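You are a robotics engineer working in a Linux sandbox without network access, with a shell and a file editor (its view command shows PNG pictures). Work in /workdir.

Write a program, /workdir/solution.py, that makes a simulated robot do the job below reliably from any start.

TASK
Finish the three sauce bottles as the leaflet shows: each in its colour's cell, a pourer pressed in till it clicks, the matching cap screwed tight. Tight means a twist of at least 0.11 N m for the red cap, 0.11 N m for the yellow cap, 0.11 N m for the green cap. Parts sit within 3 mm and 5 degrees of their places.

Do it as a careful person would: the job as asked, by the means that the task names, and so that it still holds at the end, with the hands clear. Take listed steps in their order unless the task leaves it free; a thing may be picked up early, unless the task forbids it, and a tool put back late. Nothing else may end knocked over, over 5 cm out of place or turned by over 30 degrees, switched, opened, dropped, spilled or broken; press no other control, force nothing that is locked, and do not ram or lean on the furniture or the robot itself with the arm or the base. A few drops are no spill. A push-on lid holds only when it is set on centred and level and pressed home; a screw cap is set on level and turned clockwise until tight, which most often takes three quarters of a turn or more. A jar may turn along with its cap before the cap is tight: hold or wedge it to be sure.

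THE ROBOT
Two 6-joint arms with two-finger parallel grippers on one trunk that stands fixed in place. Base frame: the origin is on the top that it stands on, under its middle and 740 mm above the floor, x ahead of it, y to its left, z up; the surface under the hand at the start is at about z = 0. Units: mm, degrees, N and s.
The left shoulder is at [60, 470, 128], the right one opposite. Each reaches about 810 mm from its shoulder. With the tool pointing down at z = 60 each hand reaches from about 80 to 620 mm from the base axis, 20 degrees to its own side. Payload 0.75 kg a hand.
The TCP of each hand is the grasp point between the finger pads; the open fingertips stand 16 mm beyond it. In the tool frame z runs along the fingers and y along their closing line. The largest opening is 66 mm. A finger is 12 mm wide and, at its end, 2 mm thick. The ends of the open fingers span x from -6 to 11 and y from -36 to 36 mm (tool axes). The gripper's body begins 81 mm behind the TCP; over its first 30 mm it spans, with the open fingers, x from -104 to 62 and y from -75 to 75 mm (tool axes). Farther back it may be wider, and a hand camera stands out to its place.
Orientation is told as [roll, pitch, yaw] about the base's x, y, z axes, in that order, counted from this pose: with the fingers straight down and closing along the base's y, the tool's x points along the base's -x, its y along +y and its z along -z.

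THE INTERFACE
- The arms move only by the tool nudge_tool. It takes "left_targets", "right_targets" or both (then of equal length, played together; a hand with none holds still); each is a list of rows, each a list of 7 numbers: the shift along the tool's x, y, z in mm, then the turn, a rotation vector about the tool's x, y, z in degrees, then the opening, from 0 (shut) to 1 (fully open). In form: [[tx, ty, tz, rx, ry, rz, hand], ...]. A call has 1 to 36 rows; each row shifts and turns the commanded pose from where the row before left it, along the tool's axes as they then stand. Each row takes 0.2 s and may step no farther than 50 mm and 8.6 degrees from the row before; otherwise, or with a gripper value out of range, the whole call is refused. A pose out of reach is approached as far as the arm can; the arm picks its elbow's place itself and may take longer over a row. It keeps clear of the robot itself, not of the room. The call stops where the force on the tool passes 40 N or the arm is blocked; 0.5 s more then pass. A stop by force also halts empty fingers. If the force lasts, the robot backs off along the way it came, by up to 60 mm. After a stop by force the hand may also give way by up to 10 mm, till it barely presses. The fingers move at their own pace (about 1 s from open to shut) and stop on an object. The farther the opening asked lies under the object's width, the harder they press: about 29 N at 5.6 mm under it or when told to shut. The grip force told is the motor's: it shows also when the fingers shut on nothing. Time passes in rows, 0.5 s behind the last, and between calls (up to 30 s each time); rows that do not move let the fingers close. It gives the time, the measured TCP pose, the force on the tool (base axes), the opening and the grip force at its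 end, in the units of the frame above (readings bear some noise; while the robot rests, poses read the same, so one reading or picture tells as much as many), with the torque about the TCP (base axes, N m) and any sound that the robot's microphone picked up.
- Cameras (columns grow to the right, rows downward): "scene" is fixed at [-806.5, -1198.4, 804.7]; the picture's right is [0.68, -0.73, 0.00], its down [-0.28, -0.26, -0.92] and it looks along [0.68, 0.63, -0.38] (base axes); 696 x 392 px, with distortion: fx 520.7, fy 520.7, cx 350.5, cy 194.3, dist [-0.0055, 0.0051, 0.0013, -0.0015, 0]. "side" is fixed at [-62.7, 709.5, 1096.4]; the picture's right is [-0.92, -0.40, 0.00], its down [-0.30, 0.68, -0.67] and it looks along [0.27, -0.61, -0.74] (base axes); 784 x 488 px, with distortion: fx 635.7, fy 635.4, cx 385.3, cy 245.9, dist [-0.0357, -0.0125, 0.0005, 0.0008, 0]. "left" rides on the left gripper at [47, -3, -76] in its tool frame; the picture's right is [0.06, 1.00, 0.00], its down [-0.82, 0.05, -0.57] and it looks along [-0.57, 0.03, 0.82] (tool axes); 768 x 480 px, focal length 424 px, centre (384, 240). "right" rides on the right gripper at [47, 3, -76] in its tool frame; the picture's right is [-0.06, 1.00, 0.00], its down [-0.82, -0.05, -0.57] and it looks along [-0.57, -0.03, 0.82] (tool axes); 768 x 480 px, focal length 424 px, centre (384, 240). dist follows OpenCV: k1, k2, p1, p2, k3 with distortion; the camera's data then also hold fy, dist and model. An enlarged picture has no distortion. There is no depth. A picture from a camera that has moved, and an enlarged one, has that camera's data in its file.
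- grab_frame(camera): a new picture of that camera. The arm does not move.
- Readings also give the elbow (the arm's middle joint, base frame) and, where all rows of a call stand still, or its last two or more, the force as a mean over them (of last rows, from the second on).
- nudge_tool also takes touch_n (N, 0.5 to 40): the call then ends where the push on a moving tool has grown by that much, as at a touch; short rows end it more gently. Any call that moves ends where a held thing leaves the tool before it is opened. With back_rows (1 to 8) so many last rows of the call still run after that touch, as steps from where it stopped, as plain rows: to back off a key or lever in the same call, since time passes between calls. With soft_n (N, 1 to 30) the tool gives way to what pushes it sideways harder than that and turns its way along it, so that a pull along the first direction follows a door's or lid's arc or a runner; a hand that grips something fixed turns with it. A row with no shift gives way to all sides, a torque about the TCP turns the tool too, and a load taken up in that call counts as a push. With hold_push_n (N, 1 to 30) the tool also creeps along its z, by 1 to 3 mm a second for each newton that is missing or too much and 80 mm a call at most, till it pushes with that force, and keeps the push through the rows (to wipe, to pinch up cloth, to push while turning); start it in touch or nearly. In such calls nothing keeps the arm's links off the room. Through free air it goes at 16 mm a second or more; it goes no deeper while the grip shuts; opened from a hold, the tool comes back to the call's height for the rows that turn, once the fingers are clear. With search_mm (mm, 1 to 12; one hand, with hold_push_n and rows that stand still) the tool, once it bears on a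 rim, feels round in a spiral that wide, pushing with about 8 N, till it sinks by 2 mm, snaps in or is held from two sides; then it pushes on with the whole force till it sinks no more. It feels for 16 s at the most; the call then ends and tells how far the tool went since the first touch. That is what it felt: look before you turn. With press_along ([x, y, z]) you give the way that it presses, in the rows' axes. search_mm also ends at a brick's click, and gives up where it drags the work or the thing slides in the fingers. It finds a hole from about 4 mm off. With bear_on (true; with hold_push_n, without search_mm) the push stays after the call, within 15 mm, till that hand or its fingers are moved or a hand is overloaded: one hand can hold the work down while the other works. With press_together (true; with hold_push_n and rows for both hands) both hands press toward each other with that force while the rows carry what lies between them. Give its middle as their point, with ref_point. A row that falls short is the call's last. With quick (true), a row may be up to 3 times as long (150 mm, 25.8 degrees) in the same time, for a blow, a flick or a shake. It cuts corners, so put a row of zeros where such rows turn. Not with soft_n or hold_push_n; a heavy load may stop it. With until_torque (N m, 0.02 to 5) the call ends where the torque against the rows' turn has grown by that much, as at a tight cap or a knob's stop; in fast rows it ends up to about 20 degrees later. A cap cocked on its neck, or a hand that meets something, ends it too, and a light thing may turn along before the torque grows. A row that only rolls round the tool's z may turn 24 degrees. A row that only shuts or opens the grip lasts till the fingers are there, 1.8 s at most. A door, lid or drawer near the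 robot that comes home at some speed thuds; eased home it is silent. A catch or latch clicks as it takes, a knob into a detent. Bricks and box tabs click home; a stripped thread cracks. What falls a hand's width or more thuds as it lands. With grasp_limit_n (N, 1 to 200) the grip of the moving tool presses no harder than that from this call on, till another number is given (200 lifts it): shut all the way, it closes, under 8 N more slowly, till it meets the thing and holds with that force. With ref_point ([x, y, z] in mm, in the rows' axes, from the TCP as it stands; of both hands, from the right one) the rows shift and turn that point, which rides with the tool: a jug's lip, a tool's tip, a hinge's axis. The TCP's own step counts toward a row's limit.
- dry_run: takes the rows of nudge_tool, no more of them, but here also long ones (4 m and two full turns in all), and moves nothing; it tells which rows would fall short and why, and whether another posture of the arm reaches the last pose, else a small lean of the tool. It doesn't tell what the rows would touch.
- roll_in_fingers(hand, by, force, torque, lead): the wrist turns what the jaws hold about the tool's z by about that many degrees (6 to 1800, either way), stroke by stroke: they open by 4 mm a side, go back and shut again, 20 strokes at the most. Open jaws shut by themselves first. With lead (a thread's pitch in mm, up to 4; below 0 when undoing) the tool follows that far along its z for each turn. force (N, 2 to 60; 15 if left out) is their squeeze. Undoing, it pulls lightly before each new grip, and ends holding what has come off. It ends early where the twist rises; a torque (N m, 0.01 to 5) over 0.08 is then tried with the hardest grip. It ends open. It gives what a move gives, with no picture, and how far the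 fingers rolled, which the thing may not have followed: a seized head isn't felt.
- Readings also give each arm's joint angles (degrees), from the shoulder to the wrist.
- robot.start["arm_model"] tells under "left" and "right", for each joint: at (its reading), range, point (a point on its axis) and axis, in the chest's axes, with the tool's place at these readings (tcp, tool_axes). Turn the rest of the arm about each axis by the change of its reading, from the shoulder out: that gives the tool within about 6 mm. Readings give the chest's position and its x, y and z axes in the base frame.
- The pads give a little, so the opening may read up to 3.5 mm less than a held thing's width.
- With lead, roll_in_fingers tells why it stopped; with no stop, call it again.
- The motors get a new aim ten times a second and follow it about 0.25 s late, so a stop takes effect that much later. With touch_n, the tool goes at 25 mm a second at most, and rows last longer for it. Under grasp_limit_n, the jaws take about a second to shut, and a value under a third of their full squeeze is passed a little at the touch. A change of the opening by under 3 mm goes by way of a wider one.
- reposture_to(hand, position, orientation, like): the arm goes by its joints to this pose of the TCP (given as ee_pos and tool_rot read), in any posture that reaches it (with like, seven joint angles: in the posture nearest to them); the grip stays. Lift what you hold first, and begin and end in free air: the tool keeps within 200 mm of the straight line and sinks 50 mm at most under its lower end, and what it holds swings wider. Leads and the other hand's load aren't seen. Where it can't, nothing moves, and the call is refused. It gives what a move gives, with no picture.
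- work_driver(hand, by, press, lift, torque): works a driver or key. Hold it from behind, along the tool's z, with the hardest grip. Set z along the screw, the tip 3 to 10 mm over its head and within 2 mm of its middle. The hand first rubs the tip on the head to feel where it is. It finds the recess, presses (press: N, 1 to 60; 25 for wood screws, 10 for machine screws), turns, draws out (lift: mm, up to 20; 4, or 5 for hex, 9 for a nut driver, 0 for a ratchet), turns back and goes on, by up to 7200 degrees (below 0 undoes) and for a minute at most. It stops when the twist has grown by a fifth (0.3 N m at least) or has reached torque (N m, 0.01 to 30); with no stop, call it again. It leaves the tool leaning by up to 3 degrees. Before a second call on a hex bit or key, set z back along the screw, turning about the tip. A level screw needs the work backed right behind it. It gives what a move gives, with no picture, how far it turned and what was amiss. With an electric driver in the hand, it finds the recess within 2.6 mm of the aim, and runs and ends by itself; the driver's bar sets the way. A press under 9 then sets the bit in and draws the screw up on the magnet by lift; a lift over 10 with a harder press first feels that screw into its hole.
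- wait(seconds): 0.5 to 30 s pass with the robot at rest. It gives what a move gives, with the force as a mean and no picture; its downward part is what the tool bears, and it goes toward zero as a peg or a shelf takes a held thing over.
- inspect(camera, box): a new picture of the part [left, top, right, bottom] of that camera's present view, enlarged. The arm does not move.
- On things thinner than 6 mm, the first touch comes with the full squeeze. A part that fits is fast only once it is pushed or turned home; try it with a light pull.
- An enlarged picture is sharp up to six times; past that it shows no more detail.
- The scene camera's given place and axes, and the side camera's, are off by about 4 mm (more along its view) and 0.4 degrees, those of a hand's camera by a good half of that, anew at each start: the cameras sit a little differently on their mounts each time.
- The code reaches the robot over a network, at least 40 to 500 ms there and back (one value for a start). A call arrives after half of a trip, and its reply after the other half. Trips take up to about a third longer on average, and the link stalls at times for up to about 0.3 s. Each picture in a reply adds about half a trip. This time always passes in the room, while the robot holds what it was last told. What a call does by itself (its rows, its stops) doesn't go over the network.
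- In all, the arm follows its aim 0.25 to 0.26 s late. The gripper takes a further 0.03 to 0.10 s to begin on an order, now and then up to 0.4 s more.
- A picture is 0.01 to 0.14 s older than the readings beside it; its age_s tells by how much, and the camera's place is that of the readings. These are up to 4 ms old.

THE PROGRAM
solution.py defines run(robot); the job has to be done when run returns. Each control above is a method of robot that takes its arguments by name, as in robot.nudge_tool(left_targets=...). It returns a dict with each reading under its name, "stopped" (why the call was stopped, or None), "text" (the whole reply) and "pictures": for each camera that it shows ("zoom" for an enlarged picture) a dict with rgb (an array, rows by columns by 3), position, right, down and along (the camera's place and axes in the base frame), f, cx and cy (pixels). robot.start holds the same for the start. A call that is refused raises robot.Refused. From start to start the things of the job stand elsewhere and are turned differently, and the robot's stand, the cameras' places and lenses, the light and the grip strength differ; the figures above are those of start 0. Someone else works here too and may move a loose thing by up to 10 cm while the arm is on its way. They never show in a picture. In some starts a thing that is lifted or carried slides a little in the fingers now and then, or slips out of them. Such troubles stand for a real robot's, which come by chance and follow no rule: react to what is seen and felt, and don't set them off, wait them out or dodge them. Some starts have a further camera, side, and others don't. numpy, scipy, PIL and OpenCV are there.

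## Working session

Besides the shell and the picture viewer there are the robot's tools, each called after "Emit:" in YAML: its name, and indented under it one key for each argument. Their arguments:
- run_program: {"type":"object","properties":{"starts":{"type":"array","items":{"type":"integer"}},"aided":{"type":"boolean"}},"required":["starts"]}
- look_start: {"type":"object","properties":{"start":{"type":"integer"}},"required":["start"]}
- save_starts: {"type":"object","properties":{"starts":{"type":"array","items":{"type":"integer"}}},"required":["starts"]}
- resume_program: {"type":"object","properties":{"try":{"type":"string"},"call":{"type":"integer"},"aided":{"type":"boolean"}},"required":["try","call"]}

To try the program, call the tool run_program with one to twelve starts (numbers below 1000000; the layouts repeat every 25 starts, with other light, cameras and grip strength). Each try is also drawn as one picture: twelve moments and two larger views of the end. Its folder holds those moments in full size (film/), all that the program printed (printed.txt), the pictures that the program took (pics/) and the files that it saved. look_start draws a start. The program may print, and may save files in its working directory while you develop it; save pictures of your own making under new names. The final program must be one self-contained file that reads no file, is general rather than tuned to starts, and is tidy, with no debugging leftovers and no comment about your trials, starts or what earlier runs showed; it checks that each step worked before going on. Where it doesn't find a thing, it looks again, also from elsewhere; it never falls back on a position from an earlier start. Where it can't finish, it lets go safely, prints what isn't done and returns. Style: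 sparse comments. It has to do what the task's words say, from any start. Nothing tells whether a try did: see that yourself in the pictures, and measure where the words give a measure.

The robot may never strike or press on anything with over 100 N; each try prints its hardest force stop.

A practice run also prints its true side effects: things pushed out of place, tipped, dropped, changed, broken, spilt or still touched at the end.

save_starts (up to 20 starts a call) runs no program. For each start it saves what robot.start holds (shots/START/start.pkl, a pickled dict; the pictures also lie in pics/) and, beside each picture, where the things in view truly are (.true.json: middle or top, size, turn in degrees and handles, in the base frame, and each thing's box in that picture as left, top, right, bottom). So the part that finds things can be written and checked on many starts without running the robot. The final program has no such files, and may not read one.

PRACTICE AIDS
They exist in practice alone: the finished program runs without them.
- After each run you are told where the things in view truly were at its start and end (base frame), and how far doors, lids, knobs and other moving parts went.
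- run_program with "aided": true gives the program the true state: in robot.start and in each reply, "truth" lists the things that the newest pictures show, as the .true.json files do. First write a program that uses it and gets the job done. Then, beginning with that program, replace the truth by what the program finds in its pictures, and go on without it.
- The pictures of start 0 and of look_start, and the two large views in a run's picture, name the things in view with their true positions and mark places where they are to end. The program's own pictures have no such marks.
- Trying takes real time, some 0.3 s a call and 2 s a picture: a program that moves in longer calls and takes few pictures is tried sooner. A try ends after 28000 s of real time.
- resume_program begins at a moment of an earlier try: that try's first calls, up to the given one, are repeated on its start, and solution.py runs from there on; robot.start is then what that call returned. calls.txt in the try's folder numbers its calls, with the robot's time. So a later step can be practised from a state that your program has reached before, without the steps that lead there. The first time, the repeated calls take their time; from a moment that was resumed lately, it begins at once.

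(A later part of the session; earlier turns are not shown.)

```bash
cd /workdir && ls && wc -l src/*.py dev/*.py && cat mk.sh && cat dev/wrap.py
```

```text
__pycache__
dev
ed.py
exp
lg.sh
mk.sh
mont.py
out.txt
pics
runs
shots
solution.py
src
start0
v
   136 src/a_geom.py
   271 src/b_view.py
   175 src/c_arm.py
   154 src/d_move.py
   203 src/e_parts.py
   136 src/f_room.py
   195 src/g_find.py
   222 src/h_plan.py
   252 src/i_rig.py
   310 src/j_job.py
    24 dev/roll.py
   129 dev/wrap.py
  2207 total
#!/bin/bash
cd /workdir; if [ "$1" = final ]; then cat src/*.py > solution.py; else cat src/*.py dev/wrap.py > solution.py; fi; python3 -m py_compile solution.py && wc -l solution.py


# ================= development wrapper (not part of the final program)
import pickle as _pk, time as _tm, traceback as _tb, os as _os
np.set_printoptions(linewidth=250, suppress=True, precision=1)
_DROPS=0; _UNDO=0
class _D: fits=[]; n=0; drops=0; undo=0; txt=None; clock=0; truth={}; t0=_tm.process_time(); quiet=0; replies=[]; job=None
def _p(*a):
    if _D.txt is None: _D.txt=open('out.txt','w')
    print('%4d %5.0f'%(_D.n,_D.clock),*a,file=_D.txt,flush=True)
class _Robot:
    def __init__(s,r): s.r=r; s.rng=np.random.default_rng(int(abs(sum(r.start['left_ee_pos'])*100))); s.start=r.start; s.Refused=r.Refused; s.note(r.start); _D.replies.append(('start',{},s.strip(r.start)))
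    def strip(s,r):
        r=dict(r); r['pictures']={k:{a:b for a,b in p.items() if a!='rgb'} for k,p in r.get('pictures',{}).items()}; return r
    def note(s,r):
        for t in r.get('truth') or []:
            n=t['name']
            if any(w in n for w in('bottle','cap','caddy','pourer','leaflet')):
                c=np.array(t['centre']); L=_D.truth.setdefault(n,[])
                if 'pourer' in n:
                    if not any(norm(c-o)<2.5 for o in L[-12:]): L.append(c); _p('      truth',n,t['centre'],t['tilt'])
                elif not L or norm(c-L[-1])>2.5: L.append(c); _p('      truth',n,t['centre'],t['yaw'],t['tilt'])
    def __getattr__(s,name):
        f=getattr(s.r,name)
        def g(**kw):
            if _DROPS and name=='nudge_tool':
                key='left_targets' if 'left_targets' in kw else 'right_targets'; arm=_D.job.arms[key[0]=='r']
                if arm.held and arm.held.seat is None and _D.drops<_DROPS and s.rng.random()<.045:
                    _D.drops+=1; rows=kw[key]; k=int(s.rng.integers(len(rows))); _p('INJECT DROP',_fmt(arm.held),k,len(rows))
                    f(**{key:rows[:k]+[[0,0,0,0,0,0,min((arm.opening+5)/66,1)]]*2}); kw[key]=rows[k:]
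            r=f(**kw); _D.n+=1; _D.clock=r.get('clock',_D.clock); s.note(r); _D.replies.append((name,kw,s.strip(r)))
            if name=='nudge_tool':
                side='left' if 'left_targets' in kw else 'right'
                extra=[l for l in r['text'].split('\n') if not l.startswith(('left','right','clock','chest','stops so'))]
                _p('    .',side[0],len(kw[side+'_targets']),np.array(r[side+'_ee_pos']),'g',r[side+'_finger_gap'],'F',np.array(r[side+'_force']),'tz',r[side+'_ft_torque'][2],'q6',r[side+'_joint angles'][6],*(['>>',r['stopped'],' / '.join(extra)[:300]] if r['stopped'] or extra else []))
            return r
        return g
def _fmt(a):
    if isinstance(a,Arm): return a.side
    if isinstance(a,Part): return COLOURS[a.cell][0]+a.shape.name+('' if a.T is None else '%s t%d'%(a.centre.round(),angle(a.T[:3,2],UP)))
    if isinstance(a,Hold): return 'hold(slant %d w %d %s)'%(a.slant,a.width,a.T[:3,3])
    if isinstance(a,np.ndarray) and a.shape==(4,4): return 'T%s z%s'%(a[:3,3],(a[:3,2]*100).round())
    if isinstance(a,(list,tuple)): return '['+' '.join(map(_fmt,a))+']'
    if isinstance(a,View): return 'v%d'%a.n
    if isinstance(a,float): return '%.2f'%a
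    if callable(a) or isinstance(a,Plan): return ''
    return str(a)
def _trace(cls,name,enter=True,quiet=False):
    if not hasattr(cls,name): return
    f=getattr(cls,name)
    def g(self,*a,**k):
        if enter: _p('>',name,*map(_fmt,a))
        _D.quiet+=quiet; t=_tm.process_time()
        try: r=f(self,*a,**k)
        except Trouble as e: _p('! ',name,'TROUBLE',e); raise
        finally: _D.quiet-=quiet
        t=_tm.process_time()-t
        if r is not None: _p('<',name,_fmt(r),'cpu %.0f'%t if t>3 else '')
        return r
    setattr(cls,name,g)
def _draw(views,part,T,tag):
    ims=[]
    for v in views[-4:]:
        im=v.rgb[...,::-1].copy(); e=outline(v,part.shape,part.colour,T)
        if e:
            for p in e[1]: cv2.circle(im,(int(p[0]*16),int(p[1]*16)),16,(255,255,0),-1,16,4)
        cv2.putText(im,'%d'%v.n,(5,25),0,.8,(255,255,255),2); ims.append(im)
    cv2.imwrite('z%04d_%s.jpg'%(_D.n,tag),np.hstack(ims))
_fit0,_best0,_look0,_watch0,_caddy0,_hol0,_settle0=fit_part,best_fit,Arm.look,Rig.watch_hold,Rig.watch_caddy,hollowness,Arm.settle
def fit_part(views,part,T,*a,**k):
    f=_fit0(views,part,T,*a,**k)
    if f: _D.fits.append(f['share'])
    if not _D.quiet:
        held=views[-1].arm.held is part
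        if f:
            d=gap(T,f['T']); d=np.kron(np.eye(2),views[-1].tool[:3,:3].T)@d if held else d
            _p('   fit','held' if held else '',part.shape.name,len(views),'share %.2f last %.2f'%(f['share'],f['last']),d)
            if not held: _draw(views,part,f['T'],part.shape.name)
        else: _p('   fit',part,'NONE')
    return f
def best_fit(views,part,guesses,reaches):
    _D.quiet+=1; f=_best0(views,part,guesses,reaches); _D.quiet-=1
    if not _D.quiet:
        _p('   best',part.shape.name,f and ('%.2f'%f['share'],gap(guesses[0],f['T']),_fmt(f['T'])))
        if f: _draw(views,part,f['T'],'best')
    return f
_top0=find_top
def find_top(views,shape,T,*a):
    f=_top0(views,shape,T,*a); _p('   top',shape.name,'share %.2f'%f['share'],(inv(T)@f['T'])[:3,3]); ims=[]
    for v in views:
        im=v.rgb[...,::-1].copy()
        for p in v.project(apply(f['T'],ring(10.7 if shape is BOTTLE else 2.5,shape.height,20))): cv2.circle(im,(int(p[0]*16),int(p[1]*16)),14,(255,255,0),-1,16,4)
        ims.append(im)
    cv2.imwrite('z%04d_top.jpg'%_D.n,np.hstack(ims)); return f
def _look(self):
    v=_look0(self); v.n=_D.n; return v
def _watch(self,arm,view):
    h=arm.hold; _D.quiet+=1; _D.fits=[]; _watch0(self,arm,view); _D.quiet-=1; _p('   hold',_fmt(arm.hold),'share %.2f'%max(_D.fits+[0]),gap(h,arm.hold)); 
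    keep=view.labels; _draw([view],arm.held,view.tool@arm.hold,'held')
def _caddy(self,view):
    c=self.calibration; before=c.places and c.caddy; T=view.T; n=len(c.places); m=len(c.sightings); _caddy0(self,view)
    if view.over_caddy is not None or len(c.sightings)>m:
        _p('   caddy',view.arm.side,'NEW PLACE' if len(c.places)>n else '','added' if len(c.sightings)>m else 'local',gap(before@pose(UP*46),T@inv(view.over_caddy)@pose(UP*46)) if n and view.over_caddy is not None else '')
def hollowness(view,T):
    h=_hol0(view,T)
    if h is not None: _p('   hollow',view.n,'%.2f'%h,_fmt(T))
    return h
def _settle(self,T,*a,**k):
    n=_D.n; r=_settle0(self,T,*a,**k); _p('   settle',_D.n-n,gap(T,self.tool)); return r
Arm.look,Rig.watch_hold,Rig.watch_caddy,Arm.settle=_look,_watch,_caddy,_settle
_seat0=Rig.find_seat
def _seat(self,arm,part):
    r=_seat0(self,arm,part)
    if r and part.shape is CAP and _D.undo<2*_UNDO: _D.undo+=1; part.seat=shifted(part.seat,UP*3); _p('INJECT HIGH')
    return r
Rig.find_seat=_seat
for _n in 'survey calibrate find_again examine take let_go set_down line_up enter press screw tighten fasten find_seat unscrew put_down_here advance finish free_hands lift stroke'.split(): _trace(Job,_n)
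for _n in 'sight_place lower next_part'.split(): _trace(Job,_n,False)
for _n in 'choose'.split(): _trace(Plan,_n,False)
_trace(Search,'find',True,True)
_run0=run
def run(robot):
    init=Job.__init__
    def keep(self,r): _D.job=self; init(self,r)
    Job.__init__=keep
    try: _run0(_Robot(robot))
    except Exception: _p('CRASH',_tb.format_exc()); print(_tb.format_exc()[-600:])
    j=_D.job; _p('END',sum(p.done for p in j.room.parts),'cpu %.0f'%(_tm.process_time()-_D.t0)); print(_D.n,'calls')
    _pk.dump(_D.replies,open('replies.pkl','wb'))
```

```bash
cd /workdir && cat src/j_job.py
```

```text
# ---------------------------------------------------------------- the job

LEAD, TIGHT = 3.3, .16


class Job(Rig):
    """Fits the parts one by one."""

    def take(self, arm, part, hold, tool, views):
        """Closes the fingers on a part, after a last look from just before it."""
        shape, way = part.shape, tool[:3, 2]
        qs = [arm.reach(drawn_back(tool, shape, hold.T) @ pose(-UP * back)) for back in (12, 6, 0)]
        self.go(arm, next((q for q in qs if q is not None), None), grip=hold.opening)
        views = views + [self.look(arm)]
        if part.seat is None:
            for view in views:
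                view.place()
            fit = fit_part(views, part, part.T, (2, 2, 2, 3, 3, 3), (3, 2, 1, 1))
            if not fit or fit['last'] < .25:
                raise Trouble('it is not before the fingers')
            part.loose = levelled(fit['T'])
        tool = aligned(tool, hold.T, levelled(part.T), shape)
        arm.settle(drawn_back(tool, shape, hold.T), .5 + shape.width / 50, 3, way)
        arm.line(tool, 5)
        miss = gap(arm.tool, tool)[:3]
        if 2.5 < miss @ way < 12:
            arm.line(tool @ pose(-UP * 1.5), 3)
        elif shape is POURER and miss[2] > 1.5:  # so low, the fingers would close on the flange
            arm.line(tool, 3)
        if norm(gap(arm.tool, tool)[:3]) > 4.5:
            raise Trouble('the fingers did not get round it')
        reached = inv(arm.tool) @ tool
        arm.send([], grip=0, rest=3)
        if not shape.width - 4 < arm.opening < 1.025 * hold.width + 1.2:
            raise Trouble('the fingers did not close on it as they should')
        arm.held, arm.hold, arm.width = part, shifted(hold.T, reached[:3, 3] * [1, 0, 1]), hold.width

    def lift(self, arm):
        """Raises the held part clear of where it stands; gives a picture of it."""
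        part = arm.held
        part.seat, part.loose, part.fast, part.fastenings = None, part.T, False, 0
        sunk = part.shape.level + part.shape.entry - part.T[2, 3]
        arm.line(shifted(arm.tool, UP * (sunk + 12 if 0 < sunk < part.shape.entry + 5 else 30)), 5)
        return self.look(arm)

    def let_go(self, arm):
        """Opens the fingers and draws them back."""
        shape, hold = arm.held.shape, arm.hold
        arm.relax()
        arm.held = None
        arm.send([], grip=arm.opening + shape.opening - shape.width, rest=2)
        arm.line(drawn_back(arm.tool, shape, hold), 6)

    def set_down(self, arm, plan):
        """Sets the held part where it is best taken anew, or else where it came from."""
        part = arm.held
        tool = plan.to_table(arm, Hold(arm.hold, 0, arm.width, arm.width + part.shape.opening - part.shape.width, 0))[1]
        tool = aligned(arm.tool, arm.hold, part.loose, part.shape) if tool is None else tool
        T = tool @ arm.hold
        self.go(arm, arm.reach(shifted(tool, UP * 30)))
        self.look(arm)
        tool = aligned(tool, arm.hold, T, part.shape)
        arm.line(shifted(tool, UP * 6), 6)
        arm.line(shifted(tool, -UP * 2.5), 1.5, rest=1)
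        T = arm.tool @ arm.hold
        part.loose = standing(T) if T[2, 2] > .7 else T
        self.let_go(arm)

    def sight_place(self, part, view):
        """Where the held part must go, by a picture; None if that does not show."""
        place = self.caddy_in(view) @ part.home
        if part.shape is BOTTLE:
            return None if view.over_caddy is None else place
        below = part.beneath[-1].shape
        fit = find_top([view], below, shifted(place, UP * (below.level - part.shape.level)))
        seen = shifted(fit['T'], UP * (part.shape.level - below.level))
        return seen if fit['share'] > (.65 if below is BOTTLE else .9) and norm(gap(place, seen)[:3]) < 4 else None

    def line_up(self, arm, tool):
        """Brings the held part to just over its place; gives the tool's pose for when it is home."""
        part, view, place = arm.held, self.look(arm), None
        shape, home = part.shape, self.room.caddy @ part.home
        if shape is BOTTLE:
            signs = apply(self.room.caddy, CADDY_SPOTS[EDGE_CLASS != PALE])
        else:
            signs = apply(home, lathe((8, 6), (16, 6), (24, 6))) + UP * 20 * (shape is CAP)
        for height in (60, 25, 95):
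            self.go(arm, self.vantage(arm, view, shifted(tool, UP * (shape.entry + height)), signs))
            view = self.look(arm)
            seen = self.sight_place(part, view)
            place = place if seen is None else seen
            if place is not None and height == 25:
                break
        if place is None and shape is BOTTLE:  # glare can wash out the caddy's marks from right above
            place = self.room.caddy @ part.home
        if place is None or norm(gap(home, place)[:3]) > 15:
            raise Trouble('its place is not where it was')
        self.go(arm, arm.reach(shifted(tool, UP * (shape.entry + 15))))
        for _ in range(3):
            hold = arm.hold
            if shape is CAP and (angle(hold[:3, 2], -UP) > 6 or norm(hold[:2, 3]) > 3):
                raise Trouble('it sits askew in the fingers')
            tool = aligned(tool, pose(hold[:3, 3], DOWN) if shape is CAP else hold, place, shape)
            arm.settle(shifted(tool, UP * shape.entry), .6)
            self.look(arm)
            slide = (tool @ arm.hold - tool @ hold)[:3, 3]
            if part.fast or norm(slide[:2]) < 1:
                return shifted(tool, -UP * slide[2])
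        raise Trouble('it keeps sliding in the fingers')

    def lower(self, arm, tool, height, step=2.):
        """Lowers the tool to a height over a pose; tells by how much it stays above that pose."""
        arm.line(shifted(tool, UP * height), step, rest=1)
        return apply(arm.tool, arm.tip)[2] - apply(tool, arm.tip)[2]

    def enter(self, arm, tool):
        """Gets the held part over the rim of its place."""
        shape = arm.held.shape
        aim, low, high = {BOTTLE: (24, -9, 29), POURER: (3, -9, 6.5), CAP: (1, 3.5, 12)}[shape]
        for _ in range(2):
            tool = self.line_up(arm, tool)
            height = self.lower(arm, tool, aim)
            if height > high:
                height = self.lower(arm, tool, max(aim, height - 9))
            if low < height <= high:
                return tool
            arm.relax()
            arm.line(shifted(tool, UP * (shape.entry + 15)), 5)
        raise Trouble('it does not go in')

    def press(self, arm):
        """Pushes the held pourer down till it clicks."""
        light = arm.force[2]
        for _ in range(16):
            if arm.held.fast or arm.force[2] - light > 28:
                return
            if arm.send([shifted(arm.command, -UP * 2.5)], rest=1)['stopped']:
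                return

    def stroke(self, arm):
        """The angles between which the wrist is free to roll."""
        rolls = np.arange(-165, 166, 10.)
        free = self.room.clearance(arm, [np.r_[arm.q[:5], roll] for roll in rolls], CAP.opening, arm.held.beneath)
        runs = ndimage.label(free > min(7, free.max() - 1))[0]
        return rolls[runs == runs[np.argmin(abs(rolls - arm.q[5]) + 999 * (runs == 0))]][[0, -1]]

    def regrip(self, arm, roll, point):
        """Takes the cap anew at a point, with the wrist at that angle; gives the twist felt on the way there."""
        arm.relax(4)
        arm.send([], grip=CAP.opening - 5, rest=2)
        arm.roll(roll - arm.q[5], 8)
        twist = arm.twist
        arm.keep_to(point, 3)
        arm.send([], grip=0, rest=3)
        return twist

    def tighten(self, arm, idle):
        """Turns on by small steps; tells whether the cap holds against a twist well over the idle one."""
        twists = []
        for _ in range(12):
            arm.roll(1.5, 1, rest=1)
            twists.append(arm.twist - idle)
            if len(twists) > 1 and np.mean(twists[-2:]) > TIGHT + .08:
                return True
            if len(twists) > 3 and np.mean(twists[-2:]) < .05:
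                return False
        return np.mean(twists[-5:]) > TIGHT

    def screw(self, arm):
        """Turns the held cap down, stroke by stroke, till it is tight."""
        (low, high), idle, turned, point = self.stroke(arm), [], 0, arm.told[:3, 3].copy()
        while turned < 1500:
            if arm.q[5] > high - 35:
                idle.append(-self.regrip(arm, low, point))
            else:
                arm.keep_to(point, 1)
            before, usual = arm.q[5], np.median(idle or [.1])
            stopped = arm.roll(min(high - 20 - before, 100), 5, LEAD, until_torque=.1)['stopped']
            turned += max(arm.q[5] - before, 10)
            point[2] = min(point[2] - LEAD * (arm.q[5] - before) / 360, arm.told[2, 3])
            if not stopped and arm.twist < usual + .08:
                idle.append(arm.twist)
            elif self.tighten(arm, usual):
                return True
        return False

    def unscrew(self, arm):
        """Turns the held cap back till it is off its thread."""
        low, high = self.stroke(arm)
        for _ in range(int(np.ceil(900 / max(high - low, 90)))):
            self.regrip(arm, high, arm.told[:3, 3])
            arm.roll(low - arm.q[5], 5, LEAD)

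    def fasten(self, arm, tool):
        """Takes the held part home from within the rim, and lets go."""
        part = arm.held
        part.seat, part.fastenings = part.home, part.fastenings + 1
        if part.shape is BOTTLE:
            self.lower(arm, tool, -2, 3)
        elif part.shape is POURER:
            self.press(arm)
        else:
            part.fast = self.screw(arm)
        self.let_go(arm)
        self.calibration.new_place(self.room.caddy, 1.5)

    def advance(self, part):
        """One grasp: fits a part, or brings it to where the next grasp can."""
        if part.T is None:
            self.find_again(part)
        if part.fitted:
            part.done = True
            return
        arm = Plan(self.arms, part).choose()[0] or self.arms[int(part.centre[1] < 0)]
        views = self.examine(arm, part) if part.seat is None else []
        plan = Plan(self.arms, part)
        taker, hold, tool = plan.choose(arm)
        if taker is None:
            raise Trouble('no way to take it')
        if taker is not arm:
            return
        part.misses.append((arm, tool))
        self.take(arm, part, hold, tool, views)
        part.misses.pop()
        cocked = part.shape is CAP and part.seat is not None and (part.fastenings > 1 or not part.upright)
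        if cocked:
            self.unscrew(arm)
        if cocked or part.seat is None or part.shape is BOTTLE:
            self.lift(arm)
            tool = plan.to_place(arm, hold._replace(T=arm.hold))[1]
            if tool is None:
                self.set_down(arm, plan)
                return
            tool = self.enter(arm, tool)
        self.fasten(arm, tool)
        if not self.find_seat(arm, part):
            part.lose(part.centre)
            raise Trouble('it is not in its place')
        part.done = part.fitted
        if not part.done:
            raise Trouble('it is not home')

    def free_hands(self, part):
        """After a trouble, lets go of the part where that is safe, and backs off."""
        for arm in [arm for arm in self.arms if arm not in self.parked]:
            arm.relax()
            if not arm.held:
                arm.send([], grip=max(arm.opening + 8, part.shape.opening), rest=2)
                arm.line(arm.tool @ pose(-UP * 40), 6)
            elif part.seat is not None:
                self.let_go(arm)
            else:
                arm.line(shifted(arm.tool, UP * 40), 5)
                self.set_down(arm, Plan(self.arms, part))

    def put_down_here(self, arm):
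        """The last resort: lowers the held part onto whatever is under it."""
        part = arm.held
        points = apply(arm.tool @ arm.hold, part.shape.points)
        drops = np.arange(0, points[:, 2].min())
        free = self.room.distance(points - UP * drops[:, None, None], [part]).min(1) > 1
        arm.line(shifted(arm.tool, -UP * np.cumprod(free).sum()), 4)
        part.lose(arm.tool[:3, 3])
        self.let_go(arm)

    def attempt(self, what, step, *arguments):
        try:
            step(*arguments)
            return True
        except (Trouble, self.robot.Refused) as trouble:
            print(f'{what}: {trouble}')
            return False

    def finish(self, part):
        """One round of attempts at a part."""
        self.part, part.rounds, troubles = part, part.rounds + 1, 0
        if part.rounds > 1 and part.loose is not None and part.seat is None:
            self.attempt('survey', self.survey)
        for _ in range(8):
            if not self.attempt(part, self.advance, part):
                troubles += 1
                any(self.attempt(part, self.free_hands, part) for _ in range(3))
                for arm in [arm for arm in self.arms if arm.held]:
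                    self.attempt(part, self.put_down_here, arm)
            if part.done or troubles == 3:
                return

    def next_part(self):
        """Bottles go first, then pourers, then caps, each time the easiest; what keeps failing waits till the end."""
        def urgency(part):
            return part.rounds > 1, ORDER.index(part.shape), part.rounds

        parts = [part for part in self.room.parts
                 if not part.done and part.rounds < 3 and len(part.beneath) == ORDER.index(part.shape)]
        parts = [part for part in parts if urgency(part) == min(map(urgency, parts))]
        return min(parts, key=lambda part: np.inf if part.T is None else Plan(self.arms, part).prospect(part.T),
                   default=None)

    def work(self):
        if any(self.attempt('survey', self.survey) for _ in range(3)):
            while not any(arm.held for arm in self.arms) and (part := self.next_part()):
                self.finish(part)
        for arm in self.arms:
            self.attempt('parking', self.park, arm)
        left = [str(part) for part in self.room.parts if not part.done]
        print('Not done: ' + ', '.join(left) if left else 'All three bottles are finished.')


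def run(robot):
    Job(robot).work()
```

```bash
cd /workdir && cat src/f_room.py src/i_rig.py
```

```text
# ---------------------------------------------------------------- the room

def finger_points():
    levels = [-57, -48, -38, -29, -21, -14, -7, 0, 6, 11, 16]
    sections = zip(levels, np.interp(levels, [-50, -38, -20, 0, 16], [-28, -22, -15, -7, -1.5]),
                   np.interp(levels, [-50, -38, -20, 0, 16], [28, 22, 17, 12, 9]),
                   np.interp(levels, [-48, -40, -20, 0, 16], [45, 27, 18, 9, 2]))
    return np.array([(x, y, z, 0) for z, a, b, thick in sections for x in (a, (a + b) / 2, b) for y in (0, thick)])


FINGER = finger_points()
# Balls (x, y, z, radius) that cover the rail, the two cameras and the wrist.
PALM = np.array([(x, y, -88, 22) for x in (-23, 17) for y in (-63, -32, 0, 32, 63)] +
                [(51, -12, -82, 18), (51, 12, -82, 18), (-96, 0, -116, 33), (-62, 0, -116, 33)] +
                [(0, 0, z, 46) for z in (-130, -165, -200)], float)
LEAFLET_LEAN, CLOTH_TOP = 26., 50.


def hand_balls(opening):
    finger = FINGER + [0, opening / 2, 0, 0]
    return np.concatenate([finger, finger * [1, -1, 1, 1], PALM])


def solid_distance(points, solids):
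    """Signed distance to the nearest of boxes (pose, three half sizes) and cylinders (pose, radius, half height)."""
    frames = np.array([T for T, _ in solids])
    halves = np.array([half if len(half) == 3 else (half[0], np.inf, half[1]) for _, half in solids])
    axes = frames[:, :3, :3].transpose(2, 0, 1)
    x, y, z = abs(axes @ points.reshape(-1, 3).T - (axes * frames[:, :3, 3]).sum(2, keepdims=True))
    x = np.where(np.isinf(halves[:, 1:2]), np.sqrt(x * x + y * y), x)
    x, y, z = x - halves[:, :1], y - halves[:, 1:2], z - halves[:, 2:]
    outside = np.sqrt(np.maximum(x, 0) ** 2 + np.maximum(y, 0) ** 2 + np.maximum(z, 0) ** 2)
    return (outside + np.minimum(np.maximum(np.maximum(x, y), z), 0)).min(0).reshape(points.shape[:-1])


class Room:
    """What is known to stand on the table."""

    def __init__(self):
        self.caddy, self.leaflet, self.cloth, self.seen, self.boards = None, None, None, None, []
        self.parts = [Part(self, shape, cell) for shape in (CAP, BOTTLE, POURER) for cell in COLOURS]

    def solids(self, skip=()):
        """The leaflet's frame has its origin amid its foot line and x pointing away from the robot."""
        foot, width = (pose([465, 0, 0]), 370) if self.leaflet is None else (self.leaflet, 214)
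        found = [(pose(), (58, 75)), (pose(), (38, 130)), (pose([-10, 0, 0]), (28, 700)),
                 (foot @ pose(R=ry(LEAFLET_LEAN)) @ pose([60, 0, 130]), (64, width, 172))]
        found += [(pose([55, y, 0]), half) for y in (-470, 470) for half in ((110, 25), (75, 170))] + self.boards
        if self.caddy is not None:
            found.append((self.caddy @ pose(UP * CADDY_TOP / 2), (*CADDY_HALF, CADDY_TOP / 2)))
        for part in self.parts:
            if part.T is not None and part not in skip:
                found += part.shape.solids_at(part.T)
        return found

    def distance(self, points, skip=(), cloth=False):
        """From each point to the nearest thing other than the table; a cloth counts as 8 mm away at the least."""
        d = solid_distance(points, self.solids(skip))
        if cloth and self.cloth is not None:
            d = np.minimum(d, np.maximum(map_at(self.cloth, points), points[..., 2] - CLOTH_TOP) + 8)
        return d

    def clearance(self, arm, qs, opening=None, skip=()):
        """How near hand, forearm and load come to anything at each set of joint angles.

        With an opening given the hand is at work: then its load, and the table under its fingers, don't count.
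        """
        balls = hand_balls(opening or arm.opening)
        if arm.held and not opening:
            load = arm.held.shape.balls
            balls = np.r_[balls, np.c_[apply(arm.hold, load[:, :3]), load[:, 3]]]
        points = []
        for q in qs:
            joints = arm.joint_axes(q)
            forearm = np.linspace(joints[0][2], joints[0][3], 6)[1:5]
            points.append(np.r_[apply(arm.corrected(joints[2], joints) @ arm.fingers, balls[:, :3]), forearm])
        points, radii = np.array(points), np.r_[balls[:, 3], np.full(4, 40)]
        height = np.where(bool(opening) & (radii == 0), np.inf, points[..., 2])
        return (np.minimum(self.distance(points, (*skip, arm.held), True), height) - radii).min(1)

    def leeway(self, arm, qs):
        """By how much a way through joint angles keeps its distance; less is asked of it near its ends."""
        path = [qs[0]]
        for a, b in zip(qs, qs[1:]):
            n = int(abs((b - a) / [2.5, 2.5, 3, 7, 7, 12]).max()) + 1
            path += [a + (b - a) * (k + 1) / n for k in range(n)]
        tips = np.array([arm.joint_axes(q)[2][:3, 3] for q in path])
        d = self.clearance(arm, path)
        asked = np.minimum(d[0] + .15 * np.linalg.norm(tips - tips[0], axis=1),
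                           d[-1] + .15 * np.linalg.norm(tips - tips[-1], axis=1))
        return (d - np.minimum(asked, 24) + 2).min()

    def route(self, arm, goal):
        """Joint angles that lead to goal by the lowest clear way, or None."""
        best = -10, None
        for first, last in ((0, 0), (0, 50), (50, 0), (50, 50), (110, 0), (0, 110), (110, 110), (180, 60),
                            (60, 180), (180, 180), (260, 260)):
            vias = [raised(arm, arm.q, first), raised(arm, goal, last), goal]
            vias = [q for q in vias if q is not None]
            leeway = self.leeway(arm, [arm.q] + vias)
            if leeway >= 0:
                return vias
            best = max(best, (leeway, vias), key=lambda pair: pair[0])
        return best[1]


def raised(arm, q, height):
    """Joint angles with the hand that much higher, drawn in as far as it must be."""
    T = arm.tool_at(q)
    inward = unit((arm.shoulder - T[:3, 3]) * [1, 1, 0])
    for back in (0, .15, .3, .5, .8) if height else ():
        q = arm.joints_for(shifted(T, (UP + inward * back) * height))
        if q is not None:
            return q
    return None


ATTITUDES = [rz(yaw) @ ry(-tilt) @ rx(roll) @ DOWN for yaw in range(-150, 151, 30)
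             for tilt in (-15, 0, 18) for roll in (-20, 0, 20)]
SIGHT = unit([-.4, 0, .92])


def outlooks(arm, point, distance):
    """The reachable postures that show a point from that far, each with its line of sight."""
    facing = rz(heading(point - arm.shoulder))
    for R in ATTITUDES:
        R = facing @ R
        q = arm.joints_for(pose(point - R @ (SIGHT * distance + arm.mount[:3, 3]), R), 6)
        if q is not None:
            yield q, R @ SIGHT


def travel(a, b):
    return abs((a - b) * [1, 1, 1, .6, .6, .4]).max()


# ---------------------------------------------------------------- looking about

SURVEY, HOLLOW = [(330, 430), (210, 170), (420, 170)], .15


def levelled(T):
    """Takes a pose that is all but upright to be so."""
    return pose(T[:3, 3], swing(T[:3, 2], UP) @ T[:3, :3]) if angle(T[:3, 2], UP) < 4.5 else T


def flipped(T, shape):
    return T @ about(shape.middle, rx(180))


def refit(views, part, T):
    """The best fit about a pose, whichever way up the part may be."""
    shape, guesses = part.shape, [T, flipped(T, part.shape)]
    if shape is not BOTTLE:
        guesses += [pose(apply(T, shape.middle) - R @ shape.middle, R) for R in resting_ways(shape)]
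    return best_fit(views, part, guesses, (8, 5, 3, 2, 1, 1))


def hollowness(view, T):
    """How much darker than its rim the foot of a cap is; None if it doesn't show."""
    rim, inside = apply(T, ring(13.6, 0)), apply(T, lathe((3, 0), (6, 0), (9, 0)))
    if unit(view.T[:3, 3] - T[:3, 3]) @ T[:3, 2] > -.35 or (view.labels_at(rim) == HIDDEN).mean() > .2:
        return None
    rim, inside = [sample(view.rgb, view.project(P)[None])[0].max(1) + 10. for P in (rim, inside)]
    return float(np.log(np.median(rim) / np.percentile(inside, 30)))


class Rig:
    """Both arms, and what their cameras show."""

    def __init__(self, robot):
        self.robot, self.room, self.surveys, self.part = robot, Room(), 0, None
        self.arms = [Arm(side, self, robot.start) for side in ('left', 'right')]
        self.calibration, self.parked = Calibration(self.arms), []

    def call(self, name, **arguments):
        reply = getattr(self.robot, name)(**arguments)
        for arm in self.arms:
            arm.read(reply)
        sounds = re.findall('snap|click|pop', ' '.join(re.findall('heard:.*', reply['text'])))
        if sounds and self.part and self.part.shape is POURER:
            self.part.fast = sounds[-1] != 'pop'
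        return reply

    def move(self, arm, q, **options):
        for step in (40, 20, 12):
            vias = None if q is None else self.room.route(arm, q)
            if vias is None:
                raise Trouble('no clear way')
            if not arm.swing_to(vias, step, rest=1, **options)['stopped']:
                return
            arm.line(shifted(arm.tool, UP * 40))
        raise Trouble('stopped on the way')

    def park(self, arm):
        if arm not in self.parked:
            self.move(arm, arm.joints_for(pose([230, -430 * arm.sign, 280], DOWN)), grip=FULL_OPEN)
            self.parked.append(arm)

    def go(self, arm, q, **options):
        """Takes an arm to joint angles, with the other one out of the way."""
        self.park(self.arms[arm is self.arms[0]])
        self.parked = [other for other in self.parked if other is not arm]
        self.move(arm, q, **options)

    def look(self, arm):
        view = arm.look()
        if arm.held:
            self.watch_hold(arm, view)
        self.watch_caddy(view)
        return view

    def watch_hold(self, arm, view):
        """Measures how the part sits in the fingers, and hides it in the picture."""
        part, tool, hold, best = arm.held, view.tool, arm.hold, .3
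        down = unit(-tool[2, :3] * [1, 0, 1])
        axes = np.kron(np.eye(2), tool[:3, :3] @ swing(UP, down))
        slips = grid((0, 3, 6, 10, -4), (0, -4, 4, -8, 8)) if part.shape is BOTTLE else grid((0, 3, 6, 10), [0])
        for slide, pitch in slips:
            slid = int(bool(slide or pitch))
            fit = fit_part([view], part, tool @ pose(down * slide, ry(pitch)) @ hold,
                           axes * (.25, .4, .5 + slid / 2, .4, .5 + slid / 2, .6), (3, 2, 1.5, 1, 1)[1 - slid:], .5,
                           swell=1.5)
            merit = fit['share'] - .04 * slid - .005 * abs(pitch) if fit else 0
            if merit > best:
                best, arm.hold = merit, inv(tool) @ fit['T']
        for points, _ in part.shape.pieces:
            view.hide(cv2.convexHull(view.project(apply(tool @ arm.hold, points)).astype(np.float32)))

    def watch_caddy(self, view):
        """Notes where the picture shows the caddy, and learns the arm's errors from it."""
        found, calibration = spot_caddy(view), self.calibration
        fit = calibration.places and fit_caddy(view, inv(calibration.caddy) @ view.T, (12, 8, 4, 2, 2))
        if found and (not fit or found['count'] > fit['count'] + 10):
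            fit = found
        if fit and fit['whole']:
            surprise = calibration.weigh(view, fit)[0] if calibration.places else None
            if surprise is None or surprise > 40 and calibration.weigh(view, fit, anywhere=True)[0] < 20:
                calibration.new_place(on_table(view.T @ inv(fit['camera'])))
                calibration.add(view, fit)
            elif surprise < 40 and not view.arm.held:
                calibration.add(view, fit)
            self.room.caddy = calibration.caddy
            view.place()
        if fit and fit['fair']:
            surprise, camera = calibration.weigh(view, fit)
            view.over_caddy = camera if surprise < 40 else None

    def caddy_in(self, view):
        """The caddy's pose as it is seen from a view."""
        return self.room.caddy if view.over_caddy is None else view.T @ inv(view.over_caddy)

    def visit(self, arm, point, distance, merit, floor):
        """Takes a picture of a point from the clear posture of most merit; None if there is none."""
        for scale in (1, 1.3, 1.7):
            options = sorted(outlooks(arm, point, distance * scale), key=lambda option: -merit(*option))
            for q, _ in options:
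                if (arm.tool_at(q)[2, 3] > floor and self.room.clearance(arm, [q])[0] > 30
                        and self.room.route(arm, q) is not None):
                    self.go(arm, q, grip=None if arm.held else FULL_OPEN)
                    return self.look(arm)
        return None

    def vantage(self, arm, view, tool, points):
        """Joint angles level with a pose, from which points show past the fingers and what they hold in view."""
        def merit(q):
            T = arm.tool_at(q)
            return (view.labels_at(points, T @ inv(view.tool) @ view.T) != HIDDEN).mean() - .002 * norm(gap(T, tool))

        qs = [arm.reach(shifted(tool, d), 15) for d in grid(*[range(-96, 97, 12)] * 2, [0])]
        qs = sorted((q for q in qs if q is not None), key=merit, reverse=True)
        return next((q for q in qs if self.room.clearance(arm, [q])[0] > 12), None)

    def inspect(self, arm, point, distance, count, floor=0):
        """Pictures of a point from different sides."""
        views = []

        def merit(q, sight):
            apart = min([45] + [angle(sight, point - view.T[:3, 3]) for view in views])
            return apart - .15 * travel(q, arm.q) - max(angle(sight, -UP) - 28, 0)

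        for _ in range(count):
            views += filter(None, [self.visit(arm, point, distance, merit, floor)])
        for view in views:
            view.place()
        return views

    def calibrate(self, arm):
        """Looks at the caddy from the postures that tell most about an arm's errors."""
        tried = []

        def merit(q, _):
            apart = min([25] + [travel(q, other) for other in tried])
            return self.calibration.gain(arm, q) - .02 * travel(q, arm.q) + .3 * apart

        while len(tried) < 4 or len(tried) < 11 and sum(s[0] is arm for s in self.calibration.sightings) < 7:
            self.visit(arm, self.room.caddy[:3, 3] + UP * CADDY_TOP, (300, 250)[len(tried) % 2], merit, 170)
            tried.append(arm.q)

    def survey(self):
        """Looks over the whole table, each time from other places, and finds all that is loose on it."""
        room, views, offset = self.room, [], rz(140 * self.surveys)[:, 0] * 50 * bool(self.surveys)
        for arm in sorted(self.arms, key=lambda arm: abs(arm.tool[1, 3]), reverse=True):
            own = [view for x, y in SURVEY for view in self.inspect(arm, offset + (x, -arm.sign * y, 0), 400, 3, 170)]
            if not self.surveys and len(own) > 3:
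                arm.fingers = find_fingers(own)
            views += own
        self.surveys += 1
        if room.caddy is None:
            raise Trouble('the caddy was not found')
        for arm in sorted(self.arms, key=lambda arm: arm in self.parked):
            if sum(s[0] is arm for s in self.calibration.sightings) < 7 or room.seen is None:
                self.calibrate(arm)
        for view in views:
            view.place()
        map_table(room, views)
        search, loose = Search(room, views, TABLE_LOW, TABLE_HIGH), [part for part in room.parts if part.seat is None]
        for part in loose:
            part.loose = None
        for part in loose:
            part.loose = search.find(part)
        pourers = sorted((part for part in loose if part.shape is POURER and part.T is not None),
                         key=lambda part: (room.caddy @ part.home)[1, 3])
        for part, T in zip(pourers, sorted((part.T for part in pourers), key=lambda T: T[1, 3])):
            part.loose = T
        map_cloths(room, views)

    def find_seat(self, arm, part):
        """Looks for a part at its place and measures how it sits there; tells whether it is there."""
        shape, home = part.shape, part.home
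        views = self.inspect(arm, apply(self.room.caddy @ home, UP * shape.height * .8), 170 + shape.height / 3, 3, 165)
        if not views:
            raise Trouble('its place cannot be seen')
        caddy = self.caddy_in(views[-1])
        if shape is CAP:
            fits = [fit_part(views, part, caddy @ shifted(home, UP * up), (2, 2, 4, 3, 3, 5), (5, 3, 2, 1, 1))
                    for up in (0, 6, 12)]
        else:
            fits = [find_top(views, shape, caddy @ home, np.arange(-1.5, 12, .5))]
        fit = max(filter(None, fits), key=lambda fit: fit['share'], default=dict(share=0))
        if fit['share'] < {BOTTLE: .62, POURER: .85, CAP: .45}[shape]:
            return False
        if shape is BOTTLE and not right_colour(views, part, fit['T']):
            return False
        part.seat = inv(caddy) @ fit['T']
        return True

    def find_again(self, part):
        """Looks for a part at its place if it was lost near there, about where it was lost, and then everywhere."""
        if part.lost_at is not None:
            near = np.clip(part.lost_at * [1, 1, 0], [150, -500, 0], [520, 500, 0])
            arm = self.arms[int(near[1] < 0)]
            if norm((self.room.caddy @ part.home)[:2, 3] - near[:2]) < 100 and self.find_seat(arm, part):
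                return
            views = self.inspect(arm, near, 340, 4, 150)
            part.loose = Search(self.room, views, near[:2] - 170, near[:2] + 170).find(part)
        if part.loose is None:
            self.survey()
        if part.loose is None:
            raise Trouble('not found')

    def examine(self, arm, part):
        """Measures a loose part from close by; gives the pictures."""
        shape, before = part.shape, part.centre
        views = self.inspect(arm, before + UP * 8, 160 + .7 * shape.height, 3, 100 + before[2])
        fit = refit(views, part, part.T)
        if fit and norm(apply(fit['T'], shape.middle) - before) > 4:
            fit = refit(views, part, fit['T'])
        if not fit or fit['share'] < shape.sure * (.7 if norm(apply(fit['T'], shape.middle) - before) < 4 else 1):
            part.lose(before)
            raise Trouble('it is not where it was')
        part.loose = fit['T']
        if shape is CAP:
            part.loose = self.open_end_first(arm, part, views)
        return views

    def open_end_first(self, arm, part, views):
        """A cap's pose, with its foot at the open end."""
        ends = [part.T, flipped(part.T, CAP)]
        for _ in range(3):
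            shown = [[h for h in (hollowness(view, T) for view in views) if h is not None] for T in ends]
            if any(shown):
                foot, top = [np.mean(values) if values else HOLLOW for values in shown]
                return ends[int(top > foot)]
            views += filter(None, [self.visit(arm, part.centre, 190, lambda q, sight: abs(sight @ part.T[:3, 2]), 80)])
        raise Trouble('its open end does not show')
```

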